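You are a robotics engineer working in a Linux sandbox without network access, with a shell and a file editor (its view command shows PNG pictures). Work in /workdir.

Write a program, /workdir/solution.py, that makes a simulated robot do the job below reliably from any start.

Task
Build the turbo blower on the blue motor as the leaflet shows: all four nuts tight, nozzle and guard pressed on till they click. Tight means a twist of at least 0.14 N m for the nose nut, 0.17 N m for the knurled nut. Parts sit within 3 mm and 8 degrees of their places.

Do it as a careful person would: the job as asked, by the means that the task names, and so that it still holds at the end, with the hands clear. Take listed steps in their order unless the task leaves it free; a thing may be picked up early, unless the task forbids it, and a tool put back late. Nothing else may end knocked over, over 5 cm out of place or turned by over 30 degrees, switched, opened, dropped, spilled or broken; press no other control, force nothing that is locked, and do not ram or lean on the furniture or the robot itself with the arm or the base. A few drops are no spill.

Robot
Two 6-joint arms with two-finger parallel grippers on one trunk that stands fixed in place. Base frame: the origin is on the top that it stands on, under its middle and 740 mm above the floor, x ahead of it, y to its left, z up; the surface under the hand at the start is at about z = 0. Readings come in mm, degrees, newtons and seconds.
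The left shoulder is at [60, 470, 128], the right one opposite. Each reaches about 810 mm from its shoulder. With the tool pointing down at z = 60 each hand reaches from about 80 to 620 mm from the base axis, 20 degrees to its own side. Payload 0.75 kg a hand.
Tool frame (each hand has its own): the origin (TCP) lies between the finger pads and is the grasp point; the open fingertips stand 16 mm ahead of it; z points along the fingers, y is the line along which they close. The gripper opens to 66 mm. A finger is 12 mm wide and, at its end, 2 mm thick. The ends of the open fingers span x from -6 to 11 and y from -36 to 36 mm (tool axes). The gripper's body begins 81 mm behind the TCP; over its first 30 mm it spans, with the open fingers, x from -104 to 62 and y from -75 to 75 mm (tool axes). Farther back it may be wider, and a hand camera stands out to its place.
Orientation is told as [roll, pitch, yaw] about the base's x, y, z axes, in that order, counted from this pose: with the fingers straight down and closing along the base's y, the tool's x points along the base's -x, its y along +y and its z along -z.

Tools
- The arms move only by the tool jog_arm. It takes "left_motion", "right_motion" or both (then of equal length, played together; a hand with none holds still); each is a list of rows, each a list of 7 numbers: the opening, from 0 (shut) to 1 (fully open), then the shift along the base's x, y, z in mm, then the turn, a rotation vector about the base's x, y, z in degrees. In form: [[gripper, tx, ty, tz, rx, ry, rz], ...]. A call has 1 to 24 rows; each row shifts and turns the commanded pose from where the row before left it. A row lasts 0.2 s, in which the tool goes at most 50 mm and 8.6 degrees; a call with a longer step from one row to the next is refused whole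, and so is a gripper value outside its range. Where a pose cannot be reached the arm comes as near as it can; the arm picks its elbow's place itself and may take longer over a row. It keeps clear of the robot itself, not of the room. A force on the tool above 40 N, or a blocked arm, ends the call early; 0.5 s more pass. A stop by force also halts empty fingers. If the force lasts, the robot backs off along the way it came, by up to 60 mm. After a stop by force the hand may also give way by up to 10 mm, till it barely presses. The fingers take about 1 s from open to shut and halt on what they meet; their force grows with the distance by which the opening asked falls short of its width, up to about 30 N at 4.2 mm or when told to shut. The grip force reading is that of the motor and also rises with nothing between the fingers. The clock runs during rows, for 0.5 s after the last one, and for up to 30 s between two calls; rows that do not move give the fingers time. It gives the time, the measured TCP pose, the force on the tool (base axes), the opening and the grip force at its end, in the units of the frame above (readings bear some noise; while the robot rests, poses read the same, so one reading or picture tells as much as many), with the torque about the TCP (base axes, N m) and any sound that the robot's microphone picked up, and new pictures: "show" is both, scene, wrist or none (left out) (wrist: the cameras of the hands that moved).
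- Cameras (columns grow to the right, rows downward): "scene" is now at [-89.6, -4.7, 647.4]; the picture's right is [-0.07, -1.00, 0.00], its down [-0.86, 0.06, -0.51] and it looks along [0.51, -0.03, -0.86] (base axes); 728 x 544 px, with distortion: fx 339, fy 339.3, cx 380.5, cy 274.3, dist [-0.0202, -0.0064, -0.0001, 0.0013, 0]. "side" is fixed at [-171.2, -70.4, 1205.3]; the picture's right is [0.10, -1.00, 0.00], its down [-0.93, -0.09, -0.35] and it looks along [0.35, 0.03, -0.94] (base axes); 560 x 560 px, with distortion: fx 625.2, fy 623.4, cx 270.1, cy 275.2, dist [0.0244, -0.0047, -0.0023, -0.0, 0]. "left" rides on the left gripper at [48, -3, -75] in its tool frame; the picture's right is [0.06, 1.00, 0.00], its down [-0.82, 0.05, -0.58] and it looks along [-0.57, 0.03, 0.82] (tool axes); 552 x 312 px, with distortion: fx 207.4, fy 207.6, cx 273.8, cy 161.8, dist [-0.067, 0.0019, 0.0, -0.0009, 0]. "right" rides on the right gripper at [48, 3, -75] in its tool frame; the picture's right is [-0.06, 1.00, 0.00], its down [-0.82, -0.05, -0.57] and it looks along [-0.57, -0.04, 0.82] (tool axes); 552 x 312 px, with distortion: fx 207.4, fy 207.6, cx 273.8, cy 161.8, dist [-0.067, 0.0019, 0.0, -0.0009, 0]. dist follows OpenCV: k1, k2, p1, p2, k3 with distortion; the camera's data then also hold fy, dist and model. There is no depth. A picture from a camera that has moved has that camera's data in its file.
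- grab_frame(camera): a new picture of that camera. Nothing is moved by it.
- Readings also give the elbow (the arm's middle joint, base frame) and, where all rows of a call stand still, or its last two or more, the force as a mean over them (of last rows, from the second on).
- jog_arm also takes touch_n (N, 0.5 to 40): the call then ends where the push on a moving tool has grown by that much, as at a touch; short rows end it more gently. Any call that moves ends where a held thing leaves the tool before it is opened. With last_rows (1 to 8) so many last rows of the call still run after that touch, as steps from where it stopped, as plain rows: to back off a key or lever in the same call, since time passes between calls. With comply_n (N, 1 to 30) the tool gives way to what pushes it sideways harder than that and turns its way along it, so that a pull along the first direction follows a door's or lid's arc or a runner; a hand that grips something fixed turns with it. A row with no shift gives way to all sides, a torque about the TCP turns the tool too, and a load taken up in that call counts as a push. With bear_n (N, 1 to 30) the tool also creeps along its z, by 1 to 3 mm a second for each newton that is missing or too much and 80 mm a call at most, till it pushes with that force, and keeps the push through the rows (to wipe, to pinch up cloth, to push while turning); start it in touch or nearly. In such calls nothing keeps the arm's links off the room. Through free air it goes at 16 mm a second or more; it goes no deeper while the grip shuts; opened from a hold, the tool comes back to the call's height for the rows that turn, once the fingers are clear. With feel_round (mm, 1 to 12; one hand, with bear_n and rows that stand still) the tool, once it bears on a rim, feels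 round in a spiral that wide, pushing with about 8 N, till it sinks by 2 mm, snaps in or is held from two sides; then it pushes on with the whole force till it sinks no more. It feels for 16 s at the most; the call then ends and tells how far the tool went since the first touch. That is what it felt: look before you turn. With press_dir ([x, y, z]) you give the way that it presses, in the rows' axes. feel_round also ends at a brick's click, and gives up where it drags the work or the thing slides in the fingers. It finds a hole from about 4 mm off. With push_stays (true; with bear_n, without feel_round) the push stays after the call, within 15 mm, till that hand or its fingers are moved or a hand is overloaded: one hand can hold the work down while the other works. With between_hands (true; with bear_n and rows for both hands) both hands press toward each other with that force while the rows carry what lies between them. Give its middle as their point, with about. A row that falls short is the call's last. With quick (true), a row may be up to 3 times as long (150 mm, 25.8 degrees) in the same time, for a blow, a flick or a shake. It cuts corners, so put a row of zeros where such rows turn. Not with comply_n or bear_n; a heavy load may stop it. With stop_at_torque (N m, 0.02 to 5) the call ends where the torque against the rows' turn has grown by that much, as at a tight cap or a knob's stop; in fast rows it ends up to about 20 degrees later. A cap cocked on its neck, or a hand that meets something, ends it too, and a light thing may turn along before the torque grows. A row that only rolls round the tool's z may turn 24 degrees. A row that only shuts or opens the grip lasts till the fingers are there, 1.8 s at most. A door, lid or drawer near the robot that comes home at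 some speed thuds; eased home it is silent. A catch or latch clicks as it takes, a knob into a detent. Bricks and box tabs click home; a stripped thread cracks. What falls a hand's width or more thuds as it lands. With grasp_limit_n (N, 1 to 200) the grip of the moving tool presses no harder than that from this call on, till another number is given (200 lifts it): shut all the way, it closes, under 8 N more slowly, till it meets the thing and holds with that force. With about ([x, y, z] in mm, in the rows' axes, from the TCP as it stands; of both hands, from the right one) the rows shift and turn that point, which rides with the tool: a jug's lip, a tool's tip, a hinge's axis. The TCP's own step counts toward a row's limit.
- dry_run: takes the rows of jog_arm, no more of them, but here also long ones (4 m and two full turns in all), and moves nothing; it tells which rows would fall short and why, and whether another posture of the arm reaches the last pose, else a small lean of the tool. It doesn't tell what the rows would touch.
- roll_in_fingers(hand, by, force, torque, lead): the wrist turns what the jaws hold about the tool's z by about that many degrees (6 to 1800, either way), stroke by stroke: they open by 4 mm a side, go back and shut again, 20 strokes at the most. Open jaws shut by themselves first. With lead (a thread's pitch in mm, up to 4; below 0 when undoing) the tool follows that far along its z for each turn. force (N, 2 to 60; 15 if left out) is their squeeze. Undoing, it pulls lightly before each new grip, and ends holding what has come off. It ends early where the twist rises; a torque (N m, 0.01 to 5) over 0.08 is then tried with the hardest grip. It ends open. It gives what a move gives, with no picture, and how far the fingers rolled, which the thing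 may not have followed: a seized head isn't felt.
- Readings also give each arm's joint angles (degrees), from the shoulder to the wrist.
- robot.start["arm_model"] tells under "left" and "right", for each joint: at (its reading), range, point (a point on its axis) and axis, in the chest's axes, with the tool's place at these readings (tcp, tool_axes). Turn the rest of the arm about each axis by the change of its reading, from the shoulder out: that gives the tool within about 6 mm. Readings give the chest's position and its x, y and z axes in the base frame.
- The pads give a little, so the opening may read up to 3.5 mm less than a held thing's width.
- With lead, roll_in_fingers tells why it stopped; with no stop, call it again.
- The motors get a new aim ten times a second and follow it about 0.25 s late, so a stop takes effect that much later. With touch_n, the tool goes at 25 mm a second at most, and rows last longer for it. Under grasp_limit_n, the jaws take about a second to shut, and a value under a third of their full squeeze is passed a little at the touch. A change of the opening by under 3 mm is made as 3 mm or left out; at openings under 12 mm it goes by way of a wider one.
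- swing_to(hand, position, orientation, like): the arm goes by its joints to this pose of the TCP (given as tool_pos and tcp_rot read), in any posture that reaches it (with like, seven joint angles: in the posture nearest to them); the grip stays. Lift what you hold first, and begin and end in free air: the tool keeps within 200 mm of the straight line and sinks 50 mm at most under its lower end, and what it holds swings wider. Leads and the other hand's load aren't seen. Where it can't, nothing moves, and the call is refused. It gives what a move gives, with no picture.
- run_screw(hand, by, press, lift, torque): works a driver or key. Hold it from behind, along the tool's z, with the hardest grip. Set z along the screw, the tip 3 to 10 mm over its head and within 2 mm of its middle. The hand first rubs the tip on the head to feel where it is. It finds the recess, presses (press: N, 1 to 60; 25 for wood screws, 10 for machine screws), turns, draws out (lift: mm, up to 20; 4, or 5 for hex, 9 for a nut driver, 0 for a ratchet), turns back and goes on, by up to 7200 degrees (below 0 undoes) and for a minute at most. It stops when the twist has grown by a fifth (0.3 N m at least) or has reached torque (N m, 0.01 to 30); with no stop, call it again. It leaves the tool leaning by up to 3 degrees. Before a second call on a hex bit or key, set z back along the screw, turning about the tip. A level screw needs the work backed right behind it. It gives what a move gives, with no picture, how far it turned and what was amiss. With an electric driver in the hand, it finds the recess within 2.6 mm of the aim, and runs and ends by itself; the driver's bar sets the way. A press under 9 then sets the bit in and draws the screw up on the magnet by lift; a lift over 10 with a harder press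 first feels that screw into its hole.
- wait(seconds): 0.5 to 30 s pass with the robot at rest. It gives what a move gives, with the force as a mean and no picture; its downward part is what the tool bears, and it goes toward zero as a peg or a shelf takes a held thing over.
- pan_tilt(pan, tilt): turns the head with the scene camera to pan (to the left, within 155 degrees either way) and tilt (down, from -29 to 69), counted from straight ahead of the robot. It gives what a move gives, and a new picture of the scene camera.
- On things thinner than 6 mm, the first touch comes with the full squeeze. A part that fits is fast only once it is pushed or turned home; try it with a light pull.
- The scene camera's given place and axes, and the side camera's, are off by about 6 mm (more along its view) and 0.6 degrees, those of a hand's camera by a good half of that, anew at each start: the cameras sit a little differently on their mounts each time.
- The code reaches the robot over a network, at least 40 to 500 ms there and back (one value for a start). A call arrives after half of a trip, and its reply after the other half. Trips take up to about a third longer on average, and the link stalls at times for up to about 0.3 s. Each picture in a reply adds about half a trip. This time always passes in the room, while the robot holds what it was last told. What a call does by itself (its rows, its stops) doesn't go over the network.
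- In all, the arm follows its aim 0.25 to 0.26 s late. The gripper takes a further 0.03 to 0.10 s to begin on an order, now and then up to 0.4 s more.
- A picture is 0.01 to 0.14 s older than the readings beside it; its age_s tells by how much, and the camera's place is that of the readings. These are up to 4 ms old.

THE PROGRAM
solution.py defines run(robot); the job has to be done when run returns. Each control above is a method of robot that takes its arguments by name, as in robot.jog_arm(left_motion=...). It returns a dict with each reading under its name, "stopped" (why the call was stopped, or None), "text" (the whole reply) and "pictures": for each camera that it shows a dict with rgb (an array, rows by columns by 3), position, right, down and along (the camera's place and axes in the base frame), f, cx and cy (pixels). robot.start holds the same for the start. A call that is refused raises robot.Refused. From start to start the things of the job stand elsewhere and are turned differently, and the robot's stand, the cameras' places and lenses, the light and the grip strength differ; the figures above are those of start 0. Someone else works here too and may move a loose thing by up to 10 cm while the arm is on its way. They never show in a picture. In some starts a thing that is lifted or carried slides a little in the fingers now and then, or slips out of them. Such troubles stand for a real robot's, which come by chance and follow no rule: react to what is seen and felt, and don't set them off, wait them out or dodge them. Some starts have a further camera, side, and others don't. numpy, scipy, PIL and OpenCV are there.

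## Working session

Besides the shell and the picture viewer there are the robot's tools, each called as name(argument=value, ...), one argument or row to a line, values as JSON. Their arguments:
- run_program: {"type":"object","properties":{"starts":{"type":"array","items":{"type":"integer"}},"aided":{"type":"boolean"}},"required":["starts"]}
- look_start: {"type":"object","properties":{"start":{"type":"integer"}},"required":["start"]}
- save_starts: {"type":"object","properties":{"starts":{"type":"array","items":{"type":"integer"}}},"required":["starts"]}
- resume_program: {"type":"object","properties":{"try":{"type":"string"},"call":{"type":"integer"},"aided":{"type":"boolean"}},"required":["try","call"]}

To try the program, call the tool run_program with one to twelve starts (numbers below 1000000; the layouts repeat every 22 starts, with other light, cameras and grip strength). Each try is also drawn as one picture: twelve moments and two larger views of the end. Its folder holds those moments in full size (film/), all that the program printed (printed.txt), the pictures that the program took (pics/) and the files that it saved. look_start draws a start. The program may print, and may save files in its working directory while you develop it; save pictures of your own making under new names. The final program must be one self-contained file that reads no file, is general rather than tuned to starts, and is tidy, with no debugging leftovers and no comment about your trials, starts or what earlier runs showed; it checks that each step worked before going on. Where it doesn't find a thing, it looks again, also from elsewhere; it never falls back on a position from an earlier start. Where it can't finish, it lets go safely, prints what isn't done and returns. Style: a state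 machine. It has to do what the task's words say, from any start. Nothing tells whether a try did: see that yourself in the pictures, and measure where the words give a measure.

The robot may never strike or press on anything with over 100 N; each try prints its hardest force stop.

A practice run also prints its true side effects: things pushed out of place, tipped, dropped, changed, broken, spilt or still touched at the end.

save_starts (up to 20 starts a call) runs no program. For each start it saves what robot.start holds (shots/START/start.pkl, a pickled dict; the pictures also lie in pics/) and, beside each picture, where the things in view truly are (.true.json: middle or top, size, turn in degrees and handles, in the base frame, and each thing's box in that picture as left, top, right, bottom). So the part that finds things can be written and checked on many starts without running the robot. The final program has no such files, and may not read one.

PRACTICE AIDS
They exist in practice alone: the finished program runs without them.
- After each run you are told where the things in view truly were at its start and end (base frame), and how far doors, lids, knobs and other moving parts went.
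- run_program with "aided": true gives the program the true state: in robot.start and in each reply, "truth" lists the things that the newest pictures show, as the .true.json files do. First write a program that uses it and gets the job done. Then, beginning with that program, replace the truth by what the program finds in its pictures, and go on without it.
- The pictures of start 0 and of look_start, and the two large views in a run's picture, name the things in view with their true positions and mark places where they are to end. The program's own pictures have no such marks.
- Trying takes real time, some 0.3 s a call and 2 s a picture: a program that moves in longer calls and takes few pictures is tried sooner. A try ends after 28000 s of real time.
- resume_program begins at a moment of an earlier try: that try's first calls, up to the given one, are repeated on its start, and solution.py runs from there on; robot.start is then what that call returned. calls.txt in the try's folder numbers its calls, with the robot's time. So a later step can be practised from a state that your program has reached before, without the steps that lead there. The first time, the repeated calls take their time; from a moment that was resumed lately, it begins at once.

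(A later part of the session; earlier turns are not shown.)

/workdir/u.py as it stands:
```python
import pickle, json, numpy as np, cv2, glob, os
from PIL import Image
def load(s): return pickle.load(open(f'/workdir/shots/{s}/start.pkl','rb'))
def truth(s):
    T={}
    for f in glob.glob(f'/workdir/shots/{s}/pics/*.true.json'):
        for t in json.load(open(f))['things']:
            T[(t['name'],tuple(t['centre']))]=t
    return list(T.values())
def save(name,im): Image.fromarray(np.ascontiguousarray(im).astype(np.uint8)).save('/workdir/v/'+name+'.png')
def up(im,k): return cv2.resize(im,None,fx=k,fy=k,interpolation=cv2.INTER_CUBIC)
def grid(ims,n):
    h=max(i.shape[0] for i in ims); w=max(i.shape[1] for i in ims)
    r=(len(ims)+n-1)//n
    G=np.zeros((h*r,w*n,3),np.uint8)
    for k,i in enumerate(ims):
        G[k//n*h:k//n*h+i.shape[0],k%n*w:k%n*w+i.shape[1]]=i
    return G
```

View /workdir/v/g0.png

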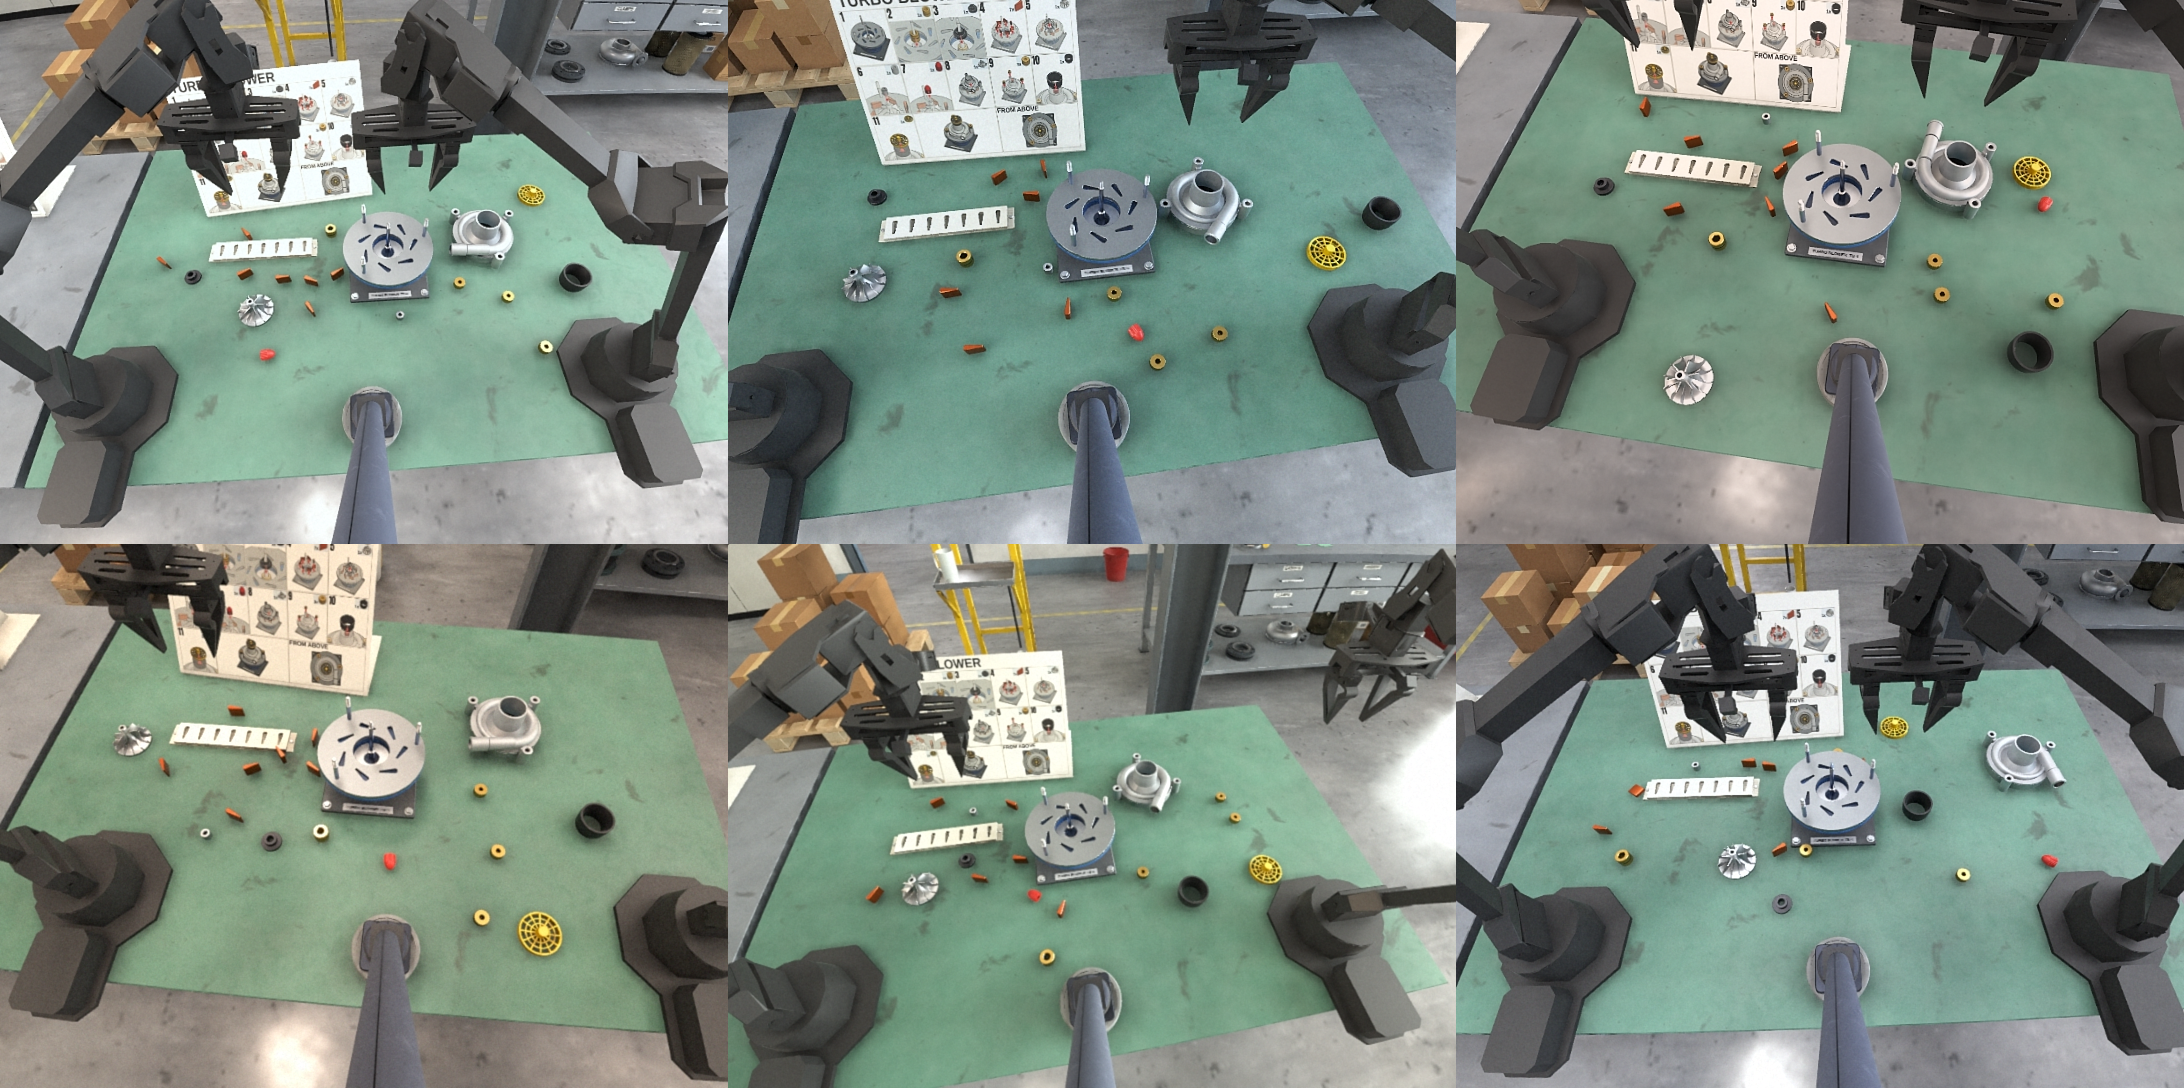

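```bash
cd /workdir; python3 -c "
from u import *
from collections import defaultdict
D=defaultdict(list)
for s in range(22):
    for t in truth(s): D[t['name']].append((s,t))
for n,L in D.items():
    print(n, L[0][1]['size'])
    if n in('diffuser vane','knurled nut'):
        c=np.array([t['centre'] for s,t in L]); print(c.min(0),c.max(0), set(t['tilt'] for s,t in L))
        print(' '.join('(%d %d)'%(t['centre'][0],t['centre'][1]) for s,t in L))
    else:
        print(' '.join('%d:(%d %d %d y%d t%d)'%(s,*t['centre'],t['yaw'],t['tilt']) for s,t in L))
for s in (0,22,1,23):
    print(s,[(t['name'][:5],t['centre'],t['yaw']) for t in truth(s)][:5])
"
```

```text
foil bearing [26.0, 26.0, 22.0]
0:(425 78 11 y-8 t0) 1:(300 197 11 y-122 t0) 2:(191 250 11 y-141 t0) 3:(188 126 11 y126 t0) 4:(84 69 11 y-32 t0) 5:(219 409 11 y39 t0) 6:(249 278 11 y-38 t0) 7:(261 557 11 y-8 t0) 8:(431 38 11 y135 t0) 9:(213 319 11 y113 t0) 10:(239 -199 11 y-22 t0) 11:(250 452 11 y117 t0) 12:(248 153 11 y-88 t0) 13:(238 196 11 y54 t0) 14:(196 -134 11 y-57 t0) 15:(467 166 11 y-52 t0) 16:(169 313 11 y171 t0) 17:(189 333 11 y126 t0) 18:(449 351 11 y-141 t0) 19:(270 -109 11 y-30 t0) 20:(293 297 11 y2 t0) 21:(452 94 11 y-2 t0)
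thrust collar [36.0, 36.0, 16.0]
0:(321 387 8 y58 t0) 1:(467 377 8 y-102 t0) 2:(276 487 8 y101 t0) 3:(169 212 8 y92 t0) 4:(319 236 8 y124 t0) 5:(121 98 8 y174 t0) 6:(246 107 8 y-90 t0) 7:(20 152 8 y-140 t0) 8:(271 111 8 y-2 t0) 9:(113 261 8 y132 t0) 10:(243 82 8 y-71 t0) 11:(98 285 8 y51 t0) 12:(445 67 8 y86 t0) 13:(449 396 8 y69 t0) 14:(246 257 8 y-86 t0) 15:(202 -158 8 y-59 t0) 16:(435 -48 8 y89 t0) 17:(361 53 8 y72 t0) 18:(216 280 8 y-5 t0) 19:(131 98 8 y-109 t0) 20:(505 7 8 y-158 t0) 21:(186 496 8 y88 t0)
small impeller [72.0, 72.0, 45.0]
0:(230 233 23 y158 t0) 1:(276 372 23 y-131 t0) 2:(-37 239 23 y121 t0) 3:(360 534 23 y176 t0) 4:(265 326 23 y-25 t0) 5:(208 188 23 y108 t0) 6:(161 341 23 y-61 t0) 7:(264 276 23 y-68 t0) 8:(40 129 23 y35 t0) 9:(281 455 23 y-149 t0) 10:(116 287 23 y38 t0) 11:(253 317 23 y-93 t0) 12:(279 339 23 y178 t0) 13:(286 430 23 y-91 t0) 14:(200 356 23 y-50 t0) 15:(445 14 23 y-125 t0) 16:(305 441 23 y-16 t0) 17:(393 383 23 y17 t0) 18:(330 562 23 y160 t0) 19:(301 239 23 y171 t0) 20:(258 491 23 y10 t0) 21:(140 93 23 y162 t0)
spacer sleeve [16.0, 16.0, 15.0]
0:(196 -67 8 y-18 t0) 1:(264 52 8 y65 t0) 2:(467 223 8 y94 t0) 3:(170 327 8 y165 t0) 4:(451 230 8 y-16 t0) 5:(445 306 8 y74 t0) 6:(409 -108 8 y-15 t0) 7:(519 107 8 y37 t0) 8:(387 -200 8 y27 t0) 9:(37 272 8 y-107 t0) 10:(135 -121 8 y-172 t0) 11:(139 19 8 y136 t0) 12:(346 -141 8 y-12 t0) 13:(181 -18 8 y-155 t0) 14:(329 271 8 y-130 t0) 15:(156 52 8 y72 t0) 16:(226 211 8 y177 t0) 17:(374 -14 8 y153 t0) 18:(240 -68 8 y-81 t0) 19:(458 363 8 y-12 t0) 20:(329 383 8 y-83 t0) 21:(476 237 8 y124 t0)
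diffuser vane [30.0, 9.0, 24.0]
[  58. -148.    3.] [531. 526.  14.] {0, 90, 10}
(303 62) (298 180) (221 117) (358 457) (317 266) (288 119) (429 279) (181 23) (428 5) (235 219) (130 176) (481 135) (424 74) (490 46) (269 176) (398 163) (391 346) (241 341) (462 464) (92 44) (348 170) (208 285) (310 276) (347 229) (393 170) (446 341) (298 443) (318 160) (297 116) (491 319) (173 36) (260 413) (264 201) (456 137) (444 -16) (226 106) (282 470) (386 430) (434 139) (446 185) (420 -6) (430 -75) (419 276) (276 6) (182 31) (90 136) (391 -67) (413 125) (135 -92) (483 131) (372 198) (213 389) (111 158) (201 185) (453 305) (330 -68) (170 287) (394 449) (79 257) (421 355) (473 381) (527 -104) (192 -94) (296 244) (471 121) (289 287) (420 501) (278 179) (466 294) (418 18) (277 149) (181 44) (431 -85) (464 145) (311 -3) (197 -53) (518 -124) (427 436) (278 199) (481 490) (531 422) (146 281) (462 67) (392 157) (417 123) (208 202) (184 64) (175 156) (58 257) (424 448) (313 149) (339 171) (187 314) (185 30) (266 154) (271 310) (286 242) (312 -148) (314 332) (472 398) (282 147) (173 103) (472 248) (448 86) (157 6) (253 158) (319 194) (434 107) (461 371) (197 279) (227 23) (185 232) (484 127) (207 77) (419 234) (298 62) (477 418) (330 59) (286 256) (129 250) (256 150) (219 46) (172 139) (157 -75) (100 -80) (101 -143) (407 162) (161 389) (349 160) (485 -20) (197 165) (276 277) (491 -68) (285 424) (233 335) (190 390) (220 258) (222 175) (317 526) (422 75) (59 135) (485 314) (318 246) (218 222) (135 302) (331 503) (466 106) (424 273) (505 40) (463 506) (284 406) (226 250) (438 169) (298 326)
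scroll casing [157.0, 160.0, 70.0]
0:(380 -275 35 y177 t0) 1:(363 -255 35 y-129 t0) 2:(386 -131 35 y80 t0) 3:(446 -204 35 y-172 t0) 4:(464 -204 35 y-122 t0) 5:(427 -431 35 y-86 t0) 6:(447 -355 35 y87 t0) 7:(467 -124 35 y-163 t0) 8:(577 -232 35 y-76 t0) 9:(528 -199 35 y151 t0) 10:(556 -290 35 y55 t0) 11:(284 -225 35 y-104 t0) 12:(504 -164 35 y148 t0) 13:(312 -303 35 y-117 t0) 14:(515 -154 35 y54 t0) 15:(474 -210 35 y173 t0) 16:(392 -327 35 y-165 t0) 17:(406 -222 35 y11 t0) 18:(359 -226 35 y-10 t0) 19:(414 -241 35 y13 t0) 20:(446 -124 35 y-173 t0) 21:(386 -147 35 y-96 t0)
nose nut [20.0, 20.0, 26.0]
0:(131 197 10 y-84 t90) 1:(124 -84 10 y-153 t90) 2:(338 -301 10 y150 t90) 3:(146 3 10 y-176 t90) 4:(213 92 10 y52 t90) 5:(188 -415 10 y59 t90) 6:(93 -205 10 y94 t90) 7:(461 66 10 y-45 t90) 8:(340 -234 10 y19 t90) 9:(214 115 10 y157 t90) 10:(308 -235 10 y144 t90) 11:(205 -370 10 y51 t90) 12:(169 -252 10 y74 t90) 13:(107 103 10 y-159 t90) 14:(216 15 10 y113 t90) 15:(85 -160 10 y74 t90) 16:(377 -174 10 y-17 t90) 17:(251 90 10 y-74 t90) 18:(215 79 10 y-157 t90) 19:(225 -249 10 y-161 t90) 20:(138 -155 10 y-44 t90) 21:(266 216 10 y53 t90)
knurled nut [24.0, 24.0, 18.0]
[  34. -509.    9.] [499. 133.   9.] {0}
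(223 -298) (262 -202) (108 -344) (198 -56) (73 -107) (106 -215) (158 -306) (144 -127) (202 -113) (300 -153) (64 -148) (180 -179) (225 -140) (399 -378) (332 -389) (222 54) (162 -240) (467 -16) (324 -328) (269 -241) (266 -437) (46 -79) (218 133) (175 78) (263 -263) (186 -191) (355 -387) (380 -225) (274 -330) (219 -6) (326 -440) (179 -195) (413 -500) (110 -260) (195 -78) (395 -91) (257 -346) (186 -105) (34 -330) (430 -75) (190 -93) (104 -350) (499 -454) (358 -159) (108 -353) (480 -358) (256 -352) (463 -480) (148 -71) (216 -112) (142 -255) (188 -509) (253 -255) (428 -445) (122 -213) (166 -348) (396 -349) (472 -90) (80 -41) (325 -88) (224 -87) (213 -141) (151 108) (189 -16) (358 -337) (451 -285)
0 [('foil ', [425.0, 78.0, 11.0], -8.0), ('thrus', [321.0, 387.0, 8.0], 58.0), ('small', [230.0, 233.0, 23.0], 158.0), ('space', [196.0, -67.0, 8.0], -18.0), ('diffu', [303.0, 62.0, 12.0], 120.0)]
22 [('foil ', [425.0, 78.0, 11.0], -8.0), ('thrus', [321.0, 387.0, 8.0], 58.0), ('small', [230.0, 233.0, 23.0], 158.0), ('space', [196.0, -67.0, 8.0], -18.0), ('diffu', [303.0, 62.0, 12.0], 120.0)]
1 [('foil ', [300.0, 197.0, 11.0], -122.0), ('thrus', [467.0, 377.0, 8.0], -102.0), ('small', [276.0, 372.0, 23.0], -131.0), ('space', [264.0, 52.0, 8.0], 65.0), ('diffu', [181.0, 23.0, 12.0], 171.0)]
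23 [('foil ', [300.0, 197.0, 11.0], -122.0), ('thrus', [467.0, 377.0, 8.0], -102.0), ('small', [276.0, 372.0, 23.0], -131.0), ('space', [264.0, 52.0, 8.0], 65.0), ('diffu', [181.0, 24.0, 12.0], 171.0)]
```

View /workdir/v/g6.png

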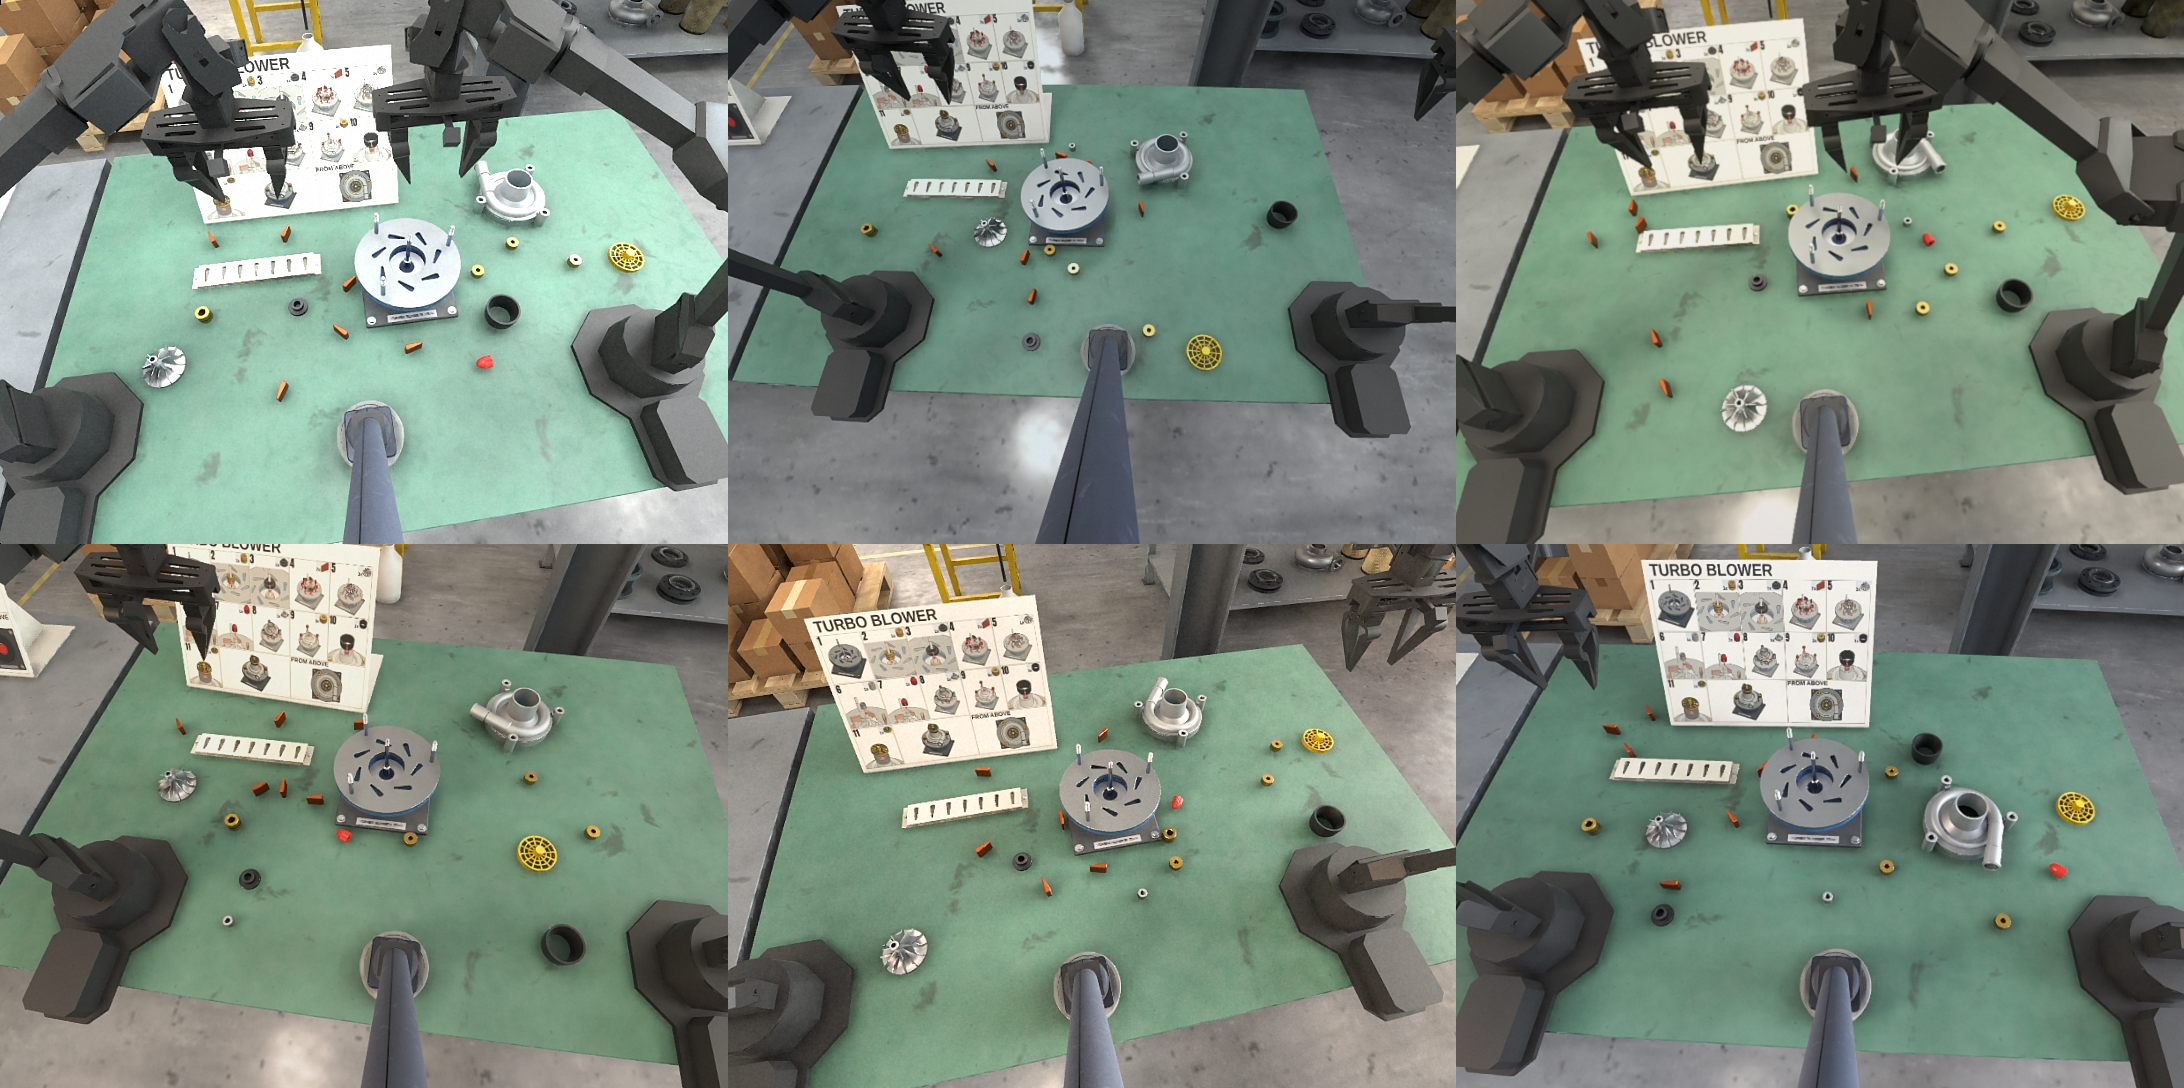

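look_start(
  start=1,
)

```text
time_s: 0.0
left_tool_pos: [396.5, 469.5, 294.1]
left_tcp_rot: [0.1, 0.6, 0.1]
left_contact_force: [0.2, -0.5, 0.7]
left_torque: [0.01, 0.03, -0.01]
left_gripper_width: 66.0
left_grip_force: 0.1
left_joint angles: [0.1, -2.6, 0.0, 80.4, -0.1, 102.9, 0.1]
left_elbow: [105.9, 470.0, 430.0]
right_tool_pos: [297.2, -193.2, 299.2]
right_tcp_rot: [-0.4, 0.5, 0.1]
right_contact_force: [0.2, 0.7, 0.3]
right_torque: [-0.01, 0.01, 0.01]
right_gripper_width: 66.0
right_grip_force: 0.0
right_joint angles: [49.4, 3.2, 0.0, 72.4, 0.1, 105.0, 49.3]
right_elbow: [110.0, -412.0, 423.8]
chest position: [-0.1, 0.1, 128.1]
chest axes: [[1.0, 0.0, 0.0], [0.0, 1.0, 0.0], [0.0, 0.0, 1.0]]
head pan, tilt: [-7.5, 61.7]
pictures: runs/003_start1/pics/000_scene.png, runs/003_start1/pics/000_right.png, runs/003_start1/pics/000_left.png, runs/003_start1/pics/000_side.png
```

```bash
cd /workdir; cat >> u.py <<'E'
def cam_K(p): return np.array([[p['f'],0,p['cx']],[0,p['fy'],p['cy']],[0,0,1.]])
def cam_R(p): return np.array([p['right'],p['down'],p['along']],float).T
def pproj(p,X):
    X=np.atleast_2d(np.array(X,float)); Y=(X-np.array(p['position']))@cam_R(p)
    return cv2.projectPoints(Y,np.zeros(3),np.zeros(3),cam_K(p),np.array(p['dist'],float))[0][:,0]
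def pback(p,uv,z=0):
    n=cv2.undistortPoints(np.array(uv,float).reshape(-1,1,2),cam_K(p),np.array(p['dist'],float))[:,0]
    d=np.c_[n,np.ones(len(n))]@cam_R(p).T; o=np.array(p['position'])
    return o+d*((z-o[2])/d[:,2])[:,None]
E
python3 -c "
from u import *
p=load(0)['pictures']['scene']
print(pback(p,[[207,217],[371,194],[352,301],[428,299],[209,262],[318,254],[372,415]]))
p=load(0)['pictures']['side']
print(pback(p,[[86,166],[282,163]]))
"
cat > solution.py <<'E'
import numpy as np, os, sys, time
from scipy.spatial.transform import Rotation as Rot
def run(robot):
    print(os.getcwd(), os.listdir('.'), sys.version)
    print([a for a in dir(robot) if not a.startswith('_')])
    s=robot.start
    print(s.keys())
    if 'truth' in s: print(s['truth'])
    cmd={h:[np.array(s[h+'_tool_pos']),Rot.from_euler('xyz',s[h+'_tcp_rot'],degrees=True)] for h in('left','right')}
    def go(h,p,e,show='wrist',g=1):
        p=np.array(p,float);R=Rot.from_euler('xyz',e,degrees=True)
        d=p-cmd[h][0]; w=np.degrees((R*cmd[h][1].inv()).as_rotvec())
        n=int(max(np.linalg.norm(d)/40,np.linalg.norm(w)/8))+1
        r=robot.jog_arm(**{h+'_motion':[[g,*(d/n),*(w/n)]]*n+[[g,0,0,0,0,0,0]]*2},show=show)
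        cmd[h]=[p,R]
        print(p,e,r['text'])
        return r
    go('right',[280,-300,300],[0,0,0])
    go('left',[420,200,260],[0,-20,0])
    go('left',[480,290,260],[0,-20,0])
    go('left',[480,200,260],[0,-20,0])
    go('left',[480,110,260],[0,-20,0])
    go('left',[440,110,170],[0,-20,0])
    go('left',[440,200,170],[0,-20,0])
    r=go('left',[440,290,170],[0,-20,0])
    print(r.keys())
    go('left',[400,200,300],[0,0,0])
    go('left',[300,-60,220],[0,0,0])
    go('left',[300,-60,170],[0,0,0])
E
```

```text
[[ 489.41997678  391.03027008    0.        ]
 [ 538.35787812  -21.27834219    0.        ]
 [ 233.39748055   34.7357959     0.        ]
 [ 227.53171823 -126.97194063    0.        ]
 [ 353.65825172  359.69687382    0.        ]
 [ 359.08970302  110.37773284    0.        ]
 [   4.27803779    4.49101935    0.        ]]
[[492.01120738 399.38024753   0.        ]
 [541.76911207 -27.65350276   0.        ]]
```

run_program(
  starts=[0],
  aided=true,
)

```text
start 0: the program ran to its end; ended at 22 s after 11 calls; force stops 0; side effects: none; picture: runs/004_start0/film.png
truly, at the start (base frame, mm): foil bearing middle [425.0, 78.0, 11.0], turned -8.0 degrees; thrust collar middle [321.0, 387.0, 8.0], turned 58.0 degrees; small impeller middle [230.0, 233.0, 23.0], turned 158.0 degrees; spacer sleeve middle [196.0, -67.0, 8.0], turned -18.0 degrees; diffuser vane middle [303.0, 62.0, 12.0], turned 120.0 degrees; diffuser vane middle [298.0, 180.0, 12.0], turned 89.0 degrees; diffuser vane middle [221.0, 117.0, 12.0], turned 32.0 degrees; diffuser vane middle [358.0, 457.0, 12.0], turned 52.0 degrees; diffuser vane middle [317.0, 266.0, 12.0], turned 115.0 degrees; diffuser vane middle [288.0, 119.0, 12.0], turned 63.0 degrees; diffuser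 vane middle [429.0, 279.0, 12.0], turned -137.0 degrees; scroll casing middle [380.0, -275.0, 35.0], turned 177.0 degrees; nose nut middle [131.0, 197.0, 10.0], turned -84.0 degrees; knurled nut middle [223.0, -298.0, 9.0], turned -41.0 degrees; knurled nut middle [262.0, -202.0, 9.0], turned -178.0 degrees; knurled nut middle [108.0, -344.0, 9.0], turned 106.0 degrees
truly, at the end (base frame, mm): foil bearing middle [425.0, 78.0, 11.0], turned -8.0 degrees; thrust collar middle [321.0, 387.0, 8.0], turned 58.0 degrees; small impeller middle [230.0, 233.0, 23.0], turned 158.0 degrees; spacer sleeve middle [196.0, -67.0, 8.0], turned -18.0 degrees; diffuser vane middle [303.0, 62.0, 12.0], turned 120.0 degrees; diffuser vane middle [298.0, 180.0, 12.0], turned 89.0 degrees; diffuser vane middle [221.0, 117.0, 12.0], turned 32.0 degrees; diffuser vane middle [358.0, 457.0, 12.0], turned 52.0 degrees; diffuser vane middle [317.0, 266.0, 12.0], turned 115.0 degrees; diffuser vane middle [288.0, 119.0, 12.0], turned 63.0 degrees; diffuser vane middle [429.0, 279.0, 12.0], turned -137.0 degrees; scroll casing middle [380.0, -275.0, 35.0], turned 177.0 degrees; nose nut middle [131.0, 197.0, 10.0], turned -84.0 degrees; knurled nut middle [223.0, -298.0, 9.0], turned -41.0 degrees; knurled nut middle [262.0, -202.0, 9.0], turned -178.0 degrees; knurled nut middle [108.0, -344.0, 9.0], turned 106.0 degrees
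 -0.31, 0.01]
left_gripper_width: 66.1
left_grip_force: 0.1
left_joint angles: [37.9, 18.9, 0.0, 49.5, 0.2, 111.3, 38.0]
left_elbow: [181.0, 375.9, 392.8]
right_tool_pos: [280.1, -299.8, 304.0]
right_tcp_rot: [-0.1, 0.5, -0.3]
right_contact_force: [4.9, 4.7, 1.6]
right_mean force: [5.28, 4.47, 2.09]
right_torque: [-0.05, 0.01, -0.06]
right_gripper_width: 66.1
right_grip_force: 0.2
right_joint angles: [37.5, -13.4, 0.0, 89.9, 0.3, 103.9, 37.8]
right_elbow: [50.9, -477.0, 433.9]
left joints allow a turn about the tool's z of: [210.0, -130.0]
chest position: [-0.0, 0.0, 128.1]
chest axes: [[1.0, 0.0, 0.0], [0.0, 1.0, 0.0], [0.0, 0.0, 1.0]]
head pan, tilt: [-3.8, 59.2]
[300. -60. 220.] [0, 0, 0] time_s: 19.8
left_tool_pos: [335.0, 35.6, 250.0]
left_tcp_rot: [-0.3, -0.2, 0.0]
left_contact_force: [-3.3, 7.5, -1.2]
left_torque: [-0.29, -0.07, -0.11]
left_gripper_width: 66.1
left_grip_force: 0.0
left_joint angles: [57.7, 45.2, 0.0, 14.1, 0.0, 120.3, 57.6]
left_elbow: [196.1, 255.0, 296.9]
left hand out of reach, approached as far as the arm can: row 6 (row 6: joint 5 at its end (1 is at the shoulder); short by 30.0 mm and 0.0 degrees)
right_tool_pos: [280.0, -299.9, 304.1]
right_tcp_rot: [0.0, 0.4, -0.3]
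right_contact_force: [4.7, 4.2, 3.0]
right_torque: [-0.03, -0.01, -0.04]
right_gripper_width: 66.1
right_grip_force: 0.1
right_joint angles: [37.5, -13.5, 0.0, 90.0, 0.3, 103.9, 37.8]
right_elbow: [49.9, -477.0, 434.0]
left joints allow a turn about the tool's z of: [230.0, -110.0]
chest position: [-0.0, 0.0, 128.1]
chest axes: [[1.0, 0.0, 0.0], [0.0, 1.0, 0.0], [0.0, 0.0, 1.0]]
head pan, tilt: [-3.8, 59.2]
[300. -60. 170.] [0, 0, 0] time_s: 21.6
left_tool_pos: [335.1, 33.9, 179.8]
left_tcp_rot: [1.6, 1.0, 0.1]
left_contact_force: [15.7, -24.8, 7.3]
left_mean force: [15.68, -23.99, 6.77]
left_torque: [0.21, 0.22, 0.0]
left_gripper_width: 66.1
left_grip_force: 0.1
left_joint angles: [57.8, 36.3, 0.0, 45.1, 0.0, 100.5, 57.8]
left_elbow: [179.9, 279.1, 335.1]
right_tool_pos: [280.0, -300.0, 304.2]
right_tcp_rot: [0.0, 0.4, -0.3]
right_contact_force: [3.6, 3.5, 1.7]
right_mean force: [4.61, 4.2, 1.45]
right_torque: [-0.06, 0.02, -0.01]
right_gripper_width: 66.1
right_grip_force: 0.0
right_joint angles: [37.5, -13.5, 0.0, 90.0, 0.3, 103.9, 37.8]
right_elbow: [49.9, -477.0, 434.0]
left joints allow a turn about the tool's z of: [230.0, -110.0]
chest position: [-0.0, 0.0, 128.1]
chest axes: [[1.0, 0.0, 0.0], [0.0, 1.0, 0.0], [0.0, 0.0, 1.0]]
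head pan, tilt: [-3.8, 59.2]
```

```bash
cd /workdir; ls -R runs/004_start0 | head -80; head -c 3500 runs/004_start0/printed.txt; grep -A5 '^\[[0-9]' runs/004_start0/printed.txt | grep -E '^\[|left_tool|left_tcp|left_contact'; cat runs/004_start0/calls.txt; grep dict_keys runs/004_start0/printed.txt
```

```text
runs/004_start0:
calls.txt
film
film.png
pics
printed.txt
solution.py

runs/004_start0/film:
00_0s.png
01_0s.png
02_6s.png
03_6s.png
04_6s.png
05_12s.png
06_12s.png
07_18s.png
08_18s.png
09_18s.png
10_22s.png
11_22s.png

runs/004_start0/pics:
000_left.json
000_left.png
000_right.json
000_right.png
000_scene.json
000_scene.png
000_side.json
000_side.png
001_right.json
001_right.png
002_left.json
002_left.png
003_left.json
003_left.png
005_left.json
005_left.png
006_left.json
006_left.png
007_left.json
007_left.png
009_left.json
009_left.png
010_left.json
010_left.png
011_left.json
011_left.png
013_left.json
013_left.png
014_left.json
014_left.png
/workdir/runs/004_start0 ['.link', 'solution.py', 'printed.txt', 'pics'] 3.13.15 (main, Aug  5 2026, 12:25:43) [GCC 15.3.0]
['Refused', 'start']
dict_keys(['stopped', 'text', 'time_s', 'left_tool_pos', 'left_tcp_rot', 'left_contact_force', 'left_torque', 'left_gripper_width', 'left_grip_force', 'left_joint angles', 'left_elbow', 'right_tool_pos', 'right_tcp_rot', 'right_contact_force', 'right_torque', 'right_gripper_width', 'right_grip_force', 'right_joint angles', 'right_elbow', 'chest position', 'chest axes', 'head pan, tilt', 'truth', 'pictures', 'arm_model'])
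[{'name': 'foil bearing', 'centre': [425.0, 78.0, 11.0], 'size': [26.0, 26.0, 22.0], 'yaw': -8.0, 'tilt': 0, 'foot_top_z': [0.0, 22.0]}, {'name': 'thrust collar', 'centre': [321.0, 387.0, 8.0], 'size': [36.0, 36.0, 16.0], 'yaw': 58.0, 'tilt': 0, 'foot_top_z': [0.0, 16.0]}, {'name': 'small impeller', 'centre': [230.0, 233.0, 23.0], 'size': [72.0, 72.0, 45.0], 'yaw': 158.0, 'tilt': 0, 'foot_top_z': [0.0, 45.0], 'handles': [[230.0, 233.0, 39.0]]}, {'name': 'spacer sleeve', 'centre': [196.0, -67.0, 8.0], 'size': [16.0, 16.0, 15.0], 'yaw': -18.0, 'tilt': 0, 'foot_top_z': [0.0, 15.0]}, {'name': 'diffuser vane', 'centre': [303.0, 62.0, 12.0], 'size': [30.0, 9.0, 24.0], 'yaw': 120.0, 'tilt': 0, 'foot_top_z': [0.0, 24.0]}, {'name': 'diffuser vane', 'centre': [298.0, 180.0, 12.0], 'size': [30.0, 9.0, 24.0], 'yaw': 89.0, 'tilt': 0, 'foot_top_z': [0.0, 24.0]}, {'name': 'diffuser vane', 'centre': [221.0, 117.0, 12.0], 'size': [30.0, 9.0, 24.0], 'yaw': 32.0, 'tilt': 0, 'foot_top_z': [0.0, 24.0]}, {'name': 'diffuser vane', 'centre': [358.0, 457.0, 12.0], 'size': [30.0, 9.0, 24.0], 'yaw': 52.0, 'tilt': 0, 'foot_top_z': [0.0, 24.0]}, {'name': 'diffuser vane', 'centre': [317.0, 266.0, 12.0], 'size': [30.0, 9.0, 24.0], 'yaw': 115.0, 'tilt': 0, 'foot_top_z': [0.0, 24.0]}, {'name': 'diffuser vane', 'centre': [288.0, 119.0, 12.0], 'size': [30.0, 9.0, 24.0], 'yaw': 63.0, 'tilt': 0, 'foot_top_z': [0.0, 24.0]}, {'name': 'diffuser vane', 'centre': [429.0, 279.0, 12.0], 'size': [30.0, 9.0, 24.0], 'yaw': -137.0, 'tilt': 0, 'foot_top_z': [0.0, 24.0]}, {'name': 'scroll casing', 'centre': [380.0, -275.0, 35.0], 'size': [157.0, 160.0, 70.0], 'yaw': 177.0, 'tilt': 0, 'foot_top_z': [0.0, 70.0], 'handles': [[388.0, -279.0, 55.0]]}, {'name': 'nose nut', 'centre': [131.0, 197.0, 10.0], 'size': [20.0, 20.0,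 26.0], 'yaw': -84.0, 'tilt': 90, 'foot_top_z': [0.0, 20.0]}, {'name': 'knurled nut', 'centre': [223.0, -298.0, 9.0], 'size': [24.0, 24.0, 18.0], 'yaw': -41.0, 'tilt': 0, 'foot_top_z': [0.0, 18.0]}, {'name': 'knurled nut', 'centre': [262.0, -202.0, 9.0], 'size': [24.0, 24.0, 18.0], 'yaw': -178.0, 'tilt': 0, 'foot_top_z': [0.0, 18.0]}, {'name': 'knurled nut', 'centre': [108.0, -344.0, 9.0], 'size': [24.0, 24.0, 18.0], 'yaw': 106.0, 'tilt': 0, 'foot_top_z': [0.0, 18.0]}]
[ 280. -300.  300.] [0, 0, 0] time_s: 2.2
left_tool_pos: [258.9, 131.1, 326.9]
left_tcp_rot: [0.5, 0.3, 0.0]
left_contact_force: [-0.6, 0.6, -1.6]
left_mean force: [-0.35, 0.68, -0.8]
left_torque: [-0.05, -0.07, 0.06]
left_gripper_width: 66.1
left_grip_force: 0.0
left_joint angles: [59.6, 11.6, 0.0, 55.6, 0.1, 113.5, 59.6]
left_elbow: [120.1, 367.9, 410.0]
right_tool_pos: [281.3, -298.5, 303.7]
right_tcp_rot: [-0.1, 0.5, -0.2]
right_contact_force: [9.2, 9.6, 8.0]
right_mean force: [9.03, 7.97, 7.56]
right_torque: [-0.08, 0.01, -0.04]
right_gripper_width: 66.1
right_grip_force: 0.1
right_joint angles: [37.6, -13.1, 0.0, 89.6, 0.2, 104.0, 37.8]
right[420. 200. 260.] [0, -20, 0] time_s: 4.4
left_tool_pos: [421.5, 198.3, 250.7]
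left_tcp_rot: [0.4, -18.9, -0.7]
left_contact_force: [11.2, -11.0, 6.7]
[480. 290. 260.] [0, -20, 0] time_s: 6.3
left_tool_pos: [478.9, 289.7, 249.1]
left_tcp_rot: [0.1, -18.5, -0.3]
left_contact_force: [-3.0, -0.5, -5.5]
[480. 200. 260.] [0, -20, 0] time_s: 8.2
left_tool_pos: [477.8, 203.4, 259.5]
left_tcp_rot: [-0.6, -19.9, 0.0]
left_contact_force: [-13.1, 11.1, -8.9]
[480. 110. 260.] [0, -20, 0] time_s: 10.0
left_tool_pos: [478.7, 113.7, 259.4]
left_tcp_rot: [-0.5, -20.0, -0.1]
left_contact_force: [-17.4, 19.1, -12.3]
[440. 110. 170.] [0, -20, 0] time_s: 11.8
left_tool_pos: [440.8, 112.3, 153.6]
left_tcp_rot: [1.1, -18.7, -0.5]
left_contact_force: [14.2, -16.1, 1.9]
[440. 200. 170.] [0, -20, 0] time_s: 13.6
left_tool_pos: [437.8, 200.8, 156.5]
left_tcp_rot: [0.7, -18.8, -0.4]
left_contact_force: [12.3, -11.3, 1.9]
[440. 290. 170.] [0, -20, 0] time_s: 15.5
left_tool_pos: [438.8, 290.5, 159.6]
left_tcp_rot: [0.2, -18.6, -0.4]
left_contact_force: [13.1, -9.0, 0.9]
[400. 200. 300.] [0, 0, 0] time_s: 17.7
left_tool_pos: [401.6, 203.2, 303.2]
left_tcp_rot: [-0.3, -0.2, 0.1]
left_contact_force: [-14.7, 12.6, -12.7]
[300. -60. 220.] [0, 0, 0] time_s: 19.8
left_tool_pos: [335.0, 35.6, 250.0]
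left_tcp_rot: [-0.3, -0.2, 0.0]
left_contact_force: [-3.3, 7.5, -1.2]
[300. -60. 170.] [0, 0, 0] time_s: 21.6
left_tool_pos: [335.1, 33.9, 179.8]
left_tcp_rot: [1.6, 1.0, 0.1]
left_contact_force: [15.7, -24.8, 7.3]
1 2.2 s jog_arm
2 4.4 s jog_arm
3 6.3 s jog_arm
4 8.2 s jog_arm
5 10.0 s jog_arm
6 11.8 s jog_arm
7 13.6 s jog_arm
8 15.5 s jog_arm
9 17.7 s jog_arm
10 19.8 s jog_arm
11 21.6 s jog_arm
dict_keys(['stopped', 'text', 'time_s', 'left_tool_pos', 'left_tcp_rot', 'left_contact_force', 'left_torque', 'left_gripper_width', 'left_grip_force', 'left_joint angles', 'left_elbow', 'right_tool_pos', 'right_tcp_rot', 'right_contact_force', 'right_torque', 'right_gripper_width', 'right_grip_force', 'right_joint angles', 'right_elbow', 'chest position', 'chest axes', 'head pan, tilt', 'truth', 'pictures', 'arm_model'])
dict_keys(['stopped', 'text', 'time_s', 'left_tool_pos', 'left_tcp_rot', 'left_contact_force', 'left_mean force', 'left_torque', 'left_gripper_width', 'left_grip_force', 'left_joint angles', 'left_elbow', 'right_tool_pos', 'right_tcp_rot', 'right_contact_force', 'right_mean force', 'right_torque', 'right_gripper_width', 'right_grip_force', 'right_joint angles', 'right_elbow', "left joints allow a turn about the tool's z of", 'chest position', 'chest axes', 'head pan, tilt', 'truth', 'pictures'])
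```

View /workdir/runs/004_start0/film.png

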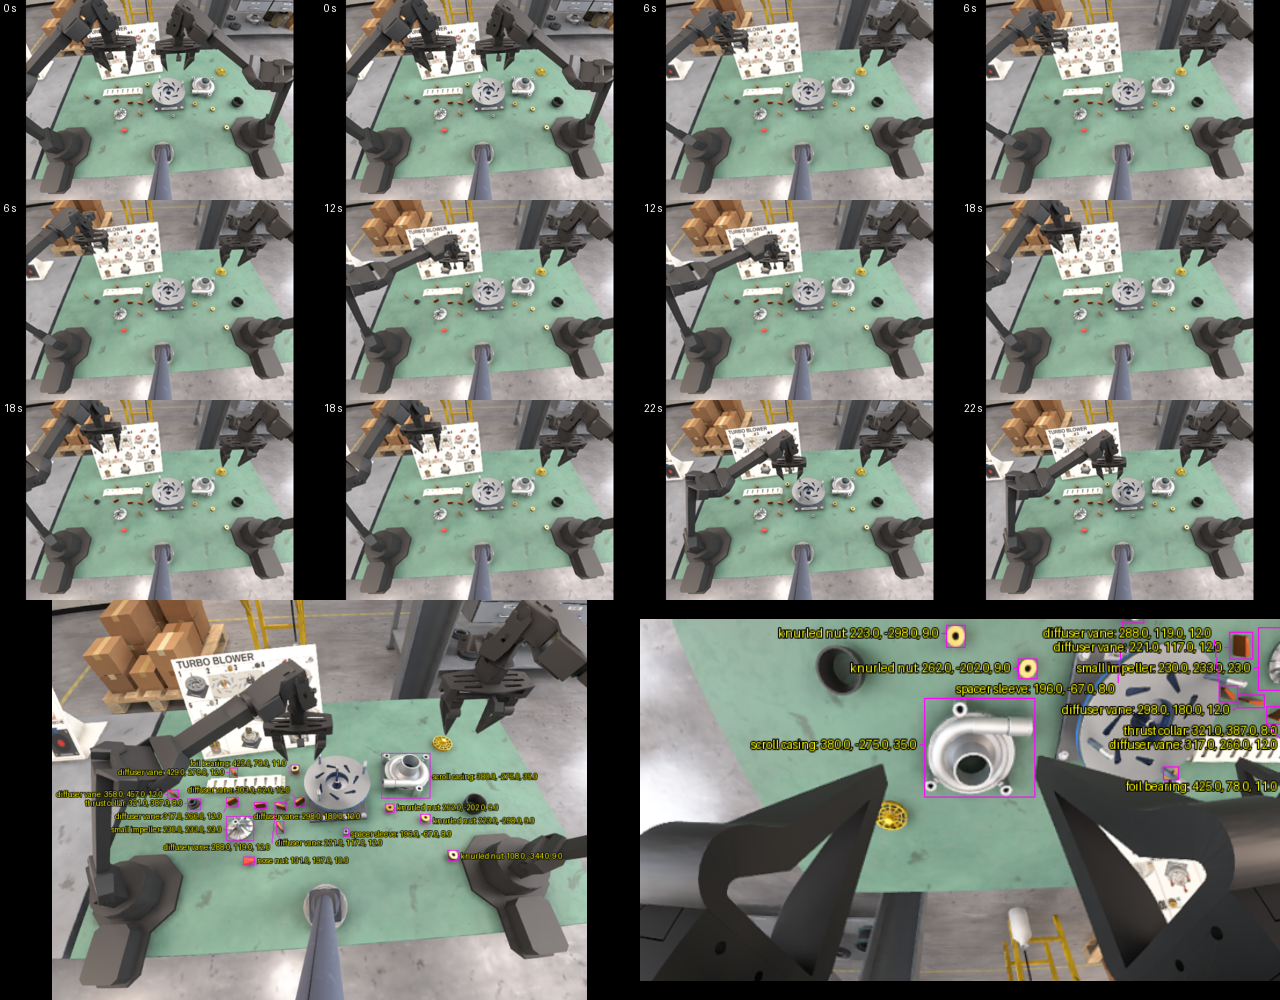

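```bash
cd /workdir; python3 -c "
from u import *
L=lambda n: np.array(Image.open(f'runs/004_start0/pics/{n:03d}_left.png').convert('RGB'))[::-1,::-1]
save('a',grid([up(L(n),2) for n in (3,5,6,7)],2))
save('b',grid([up(L(n),2) for n in (9,10,13,14)],2))
"
```

```text
(no output)
```

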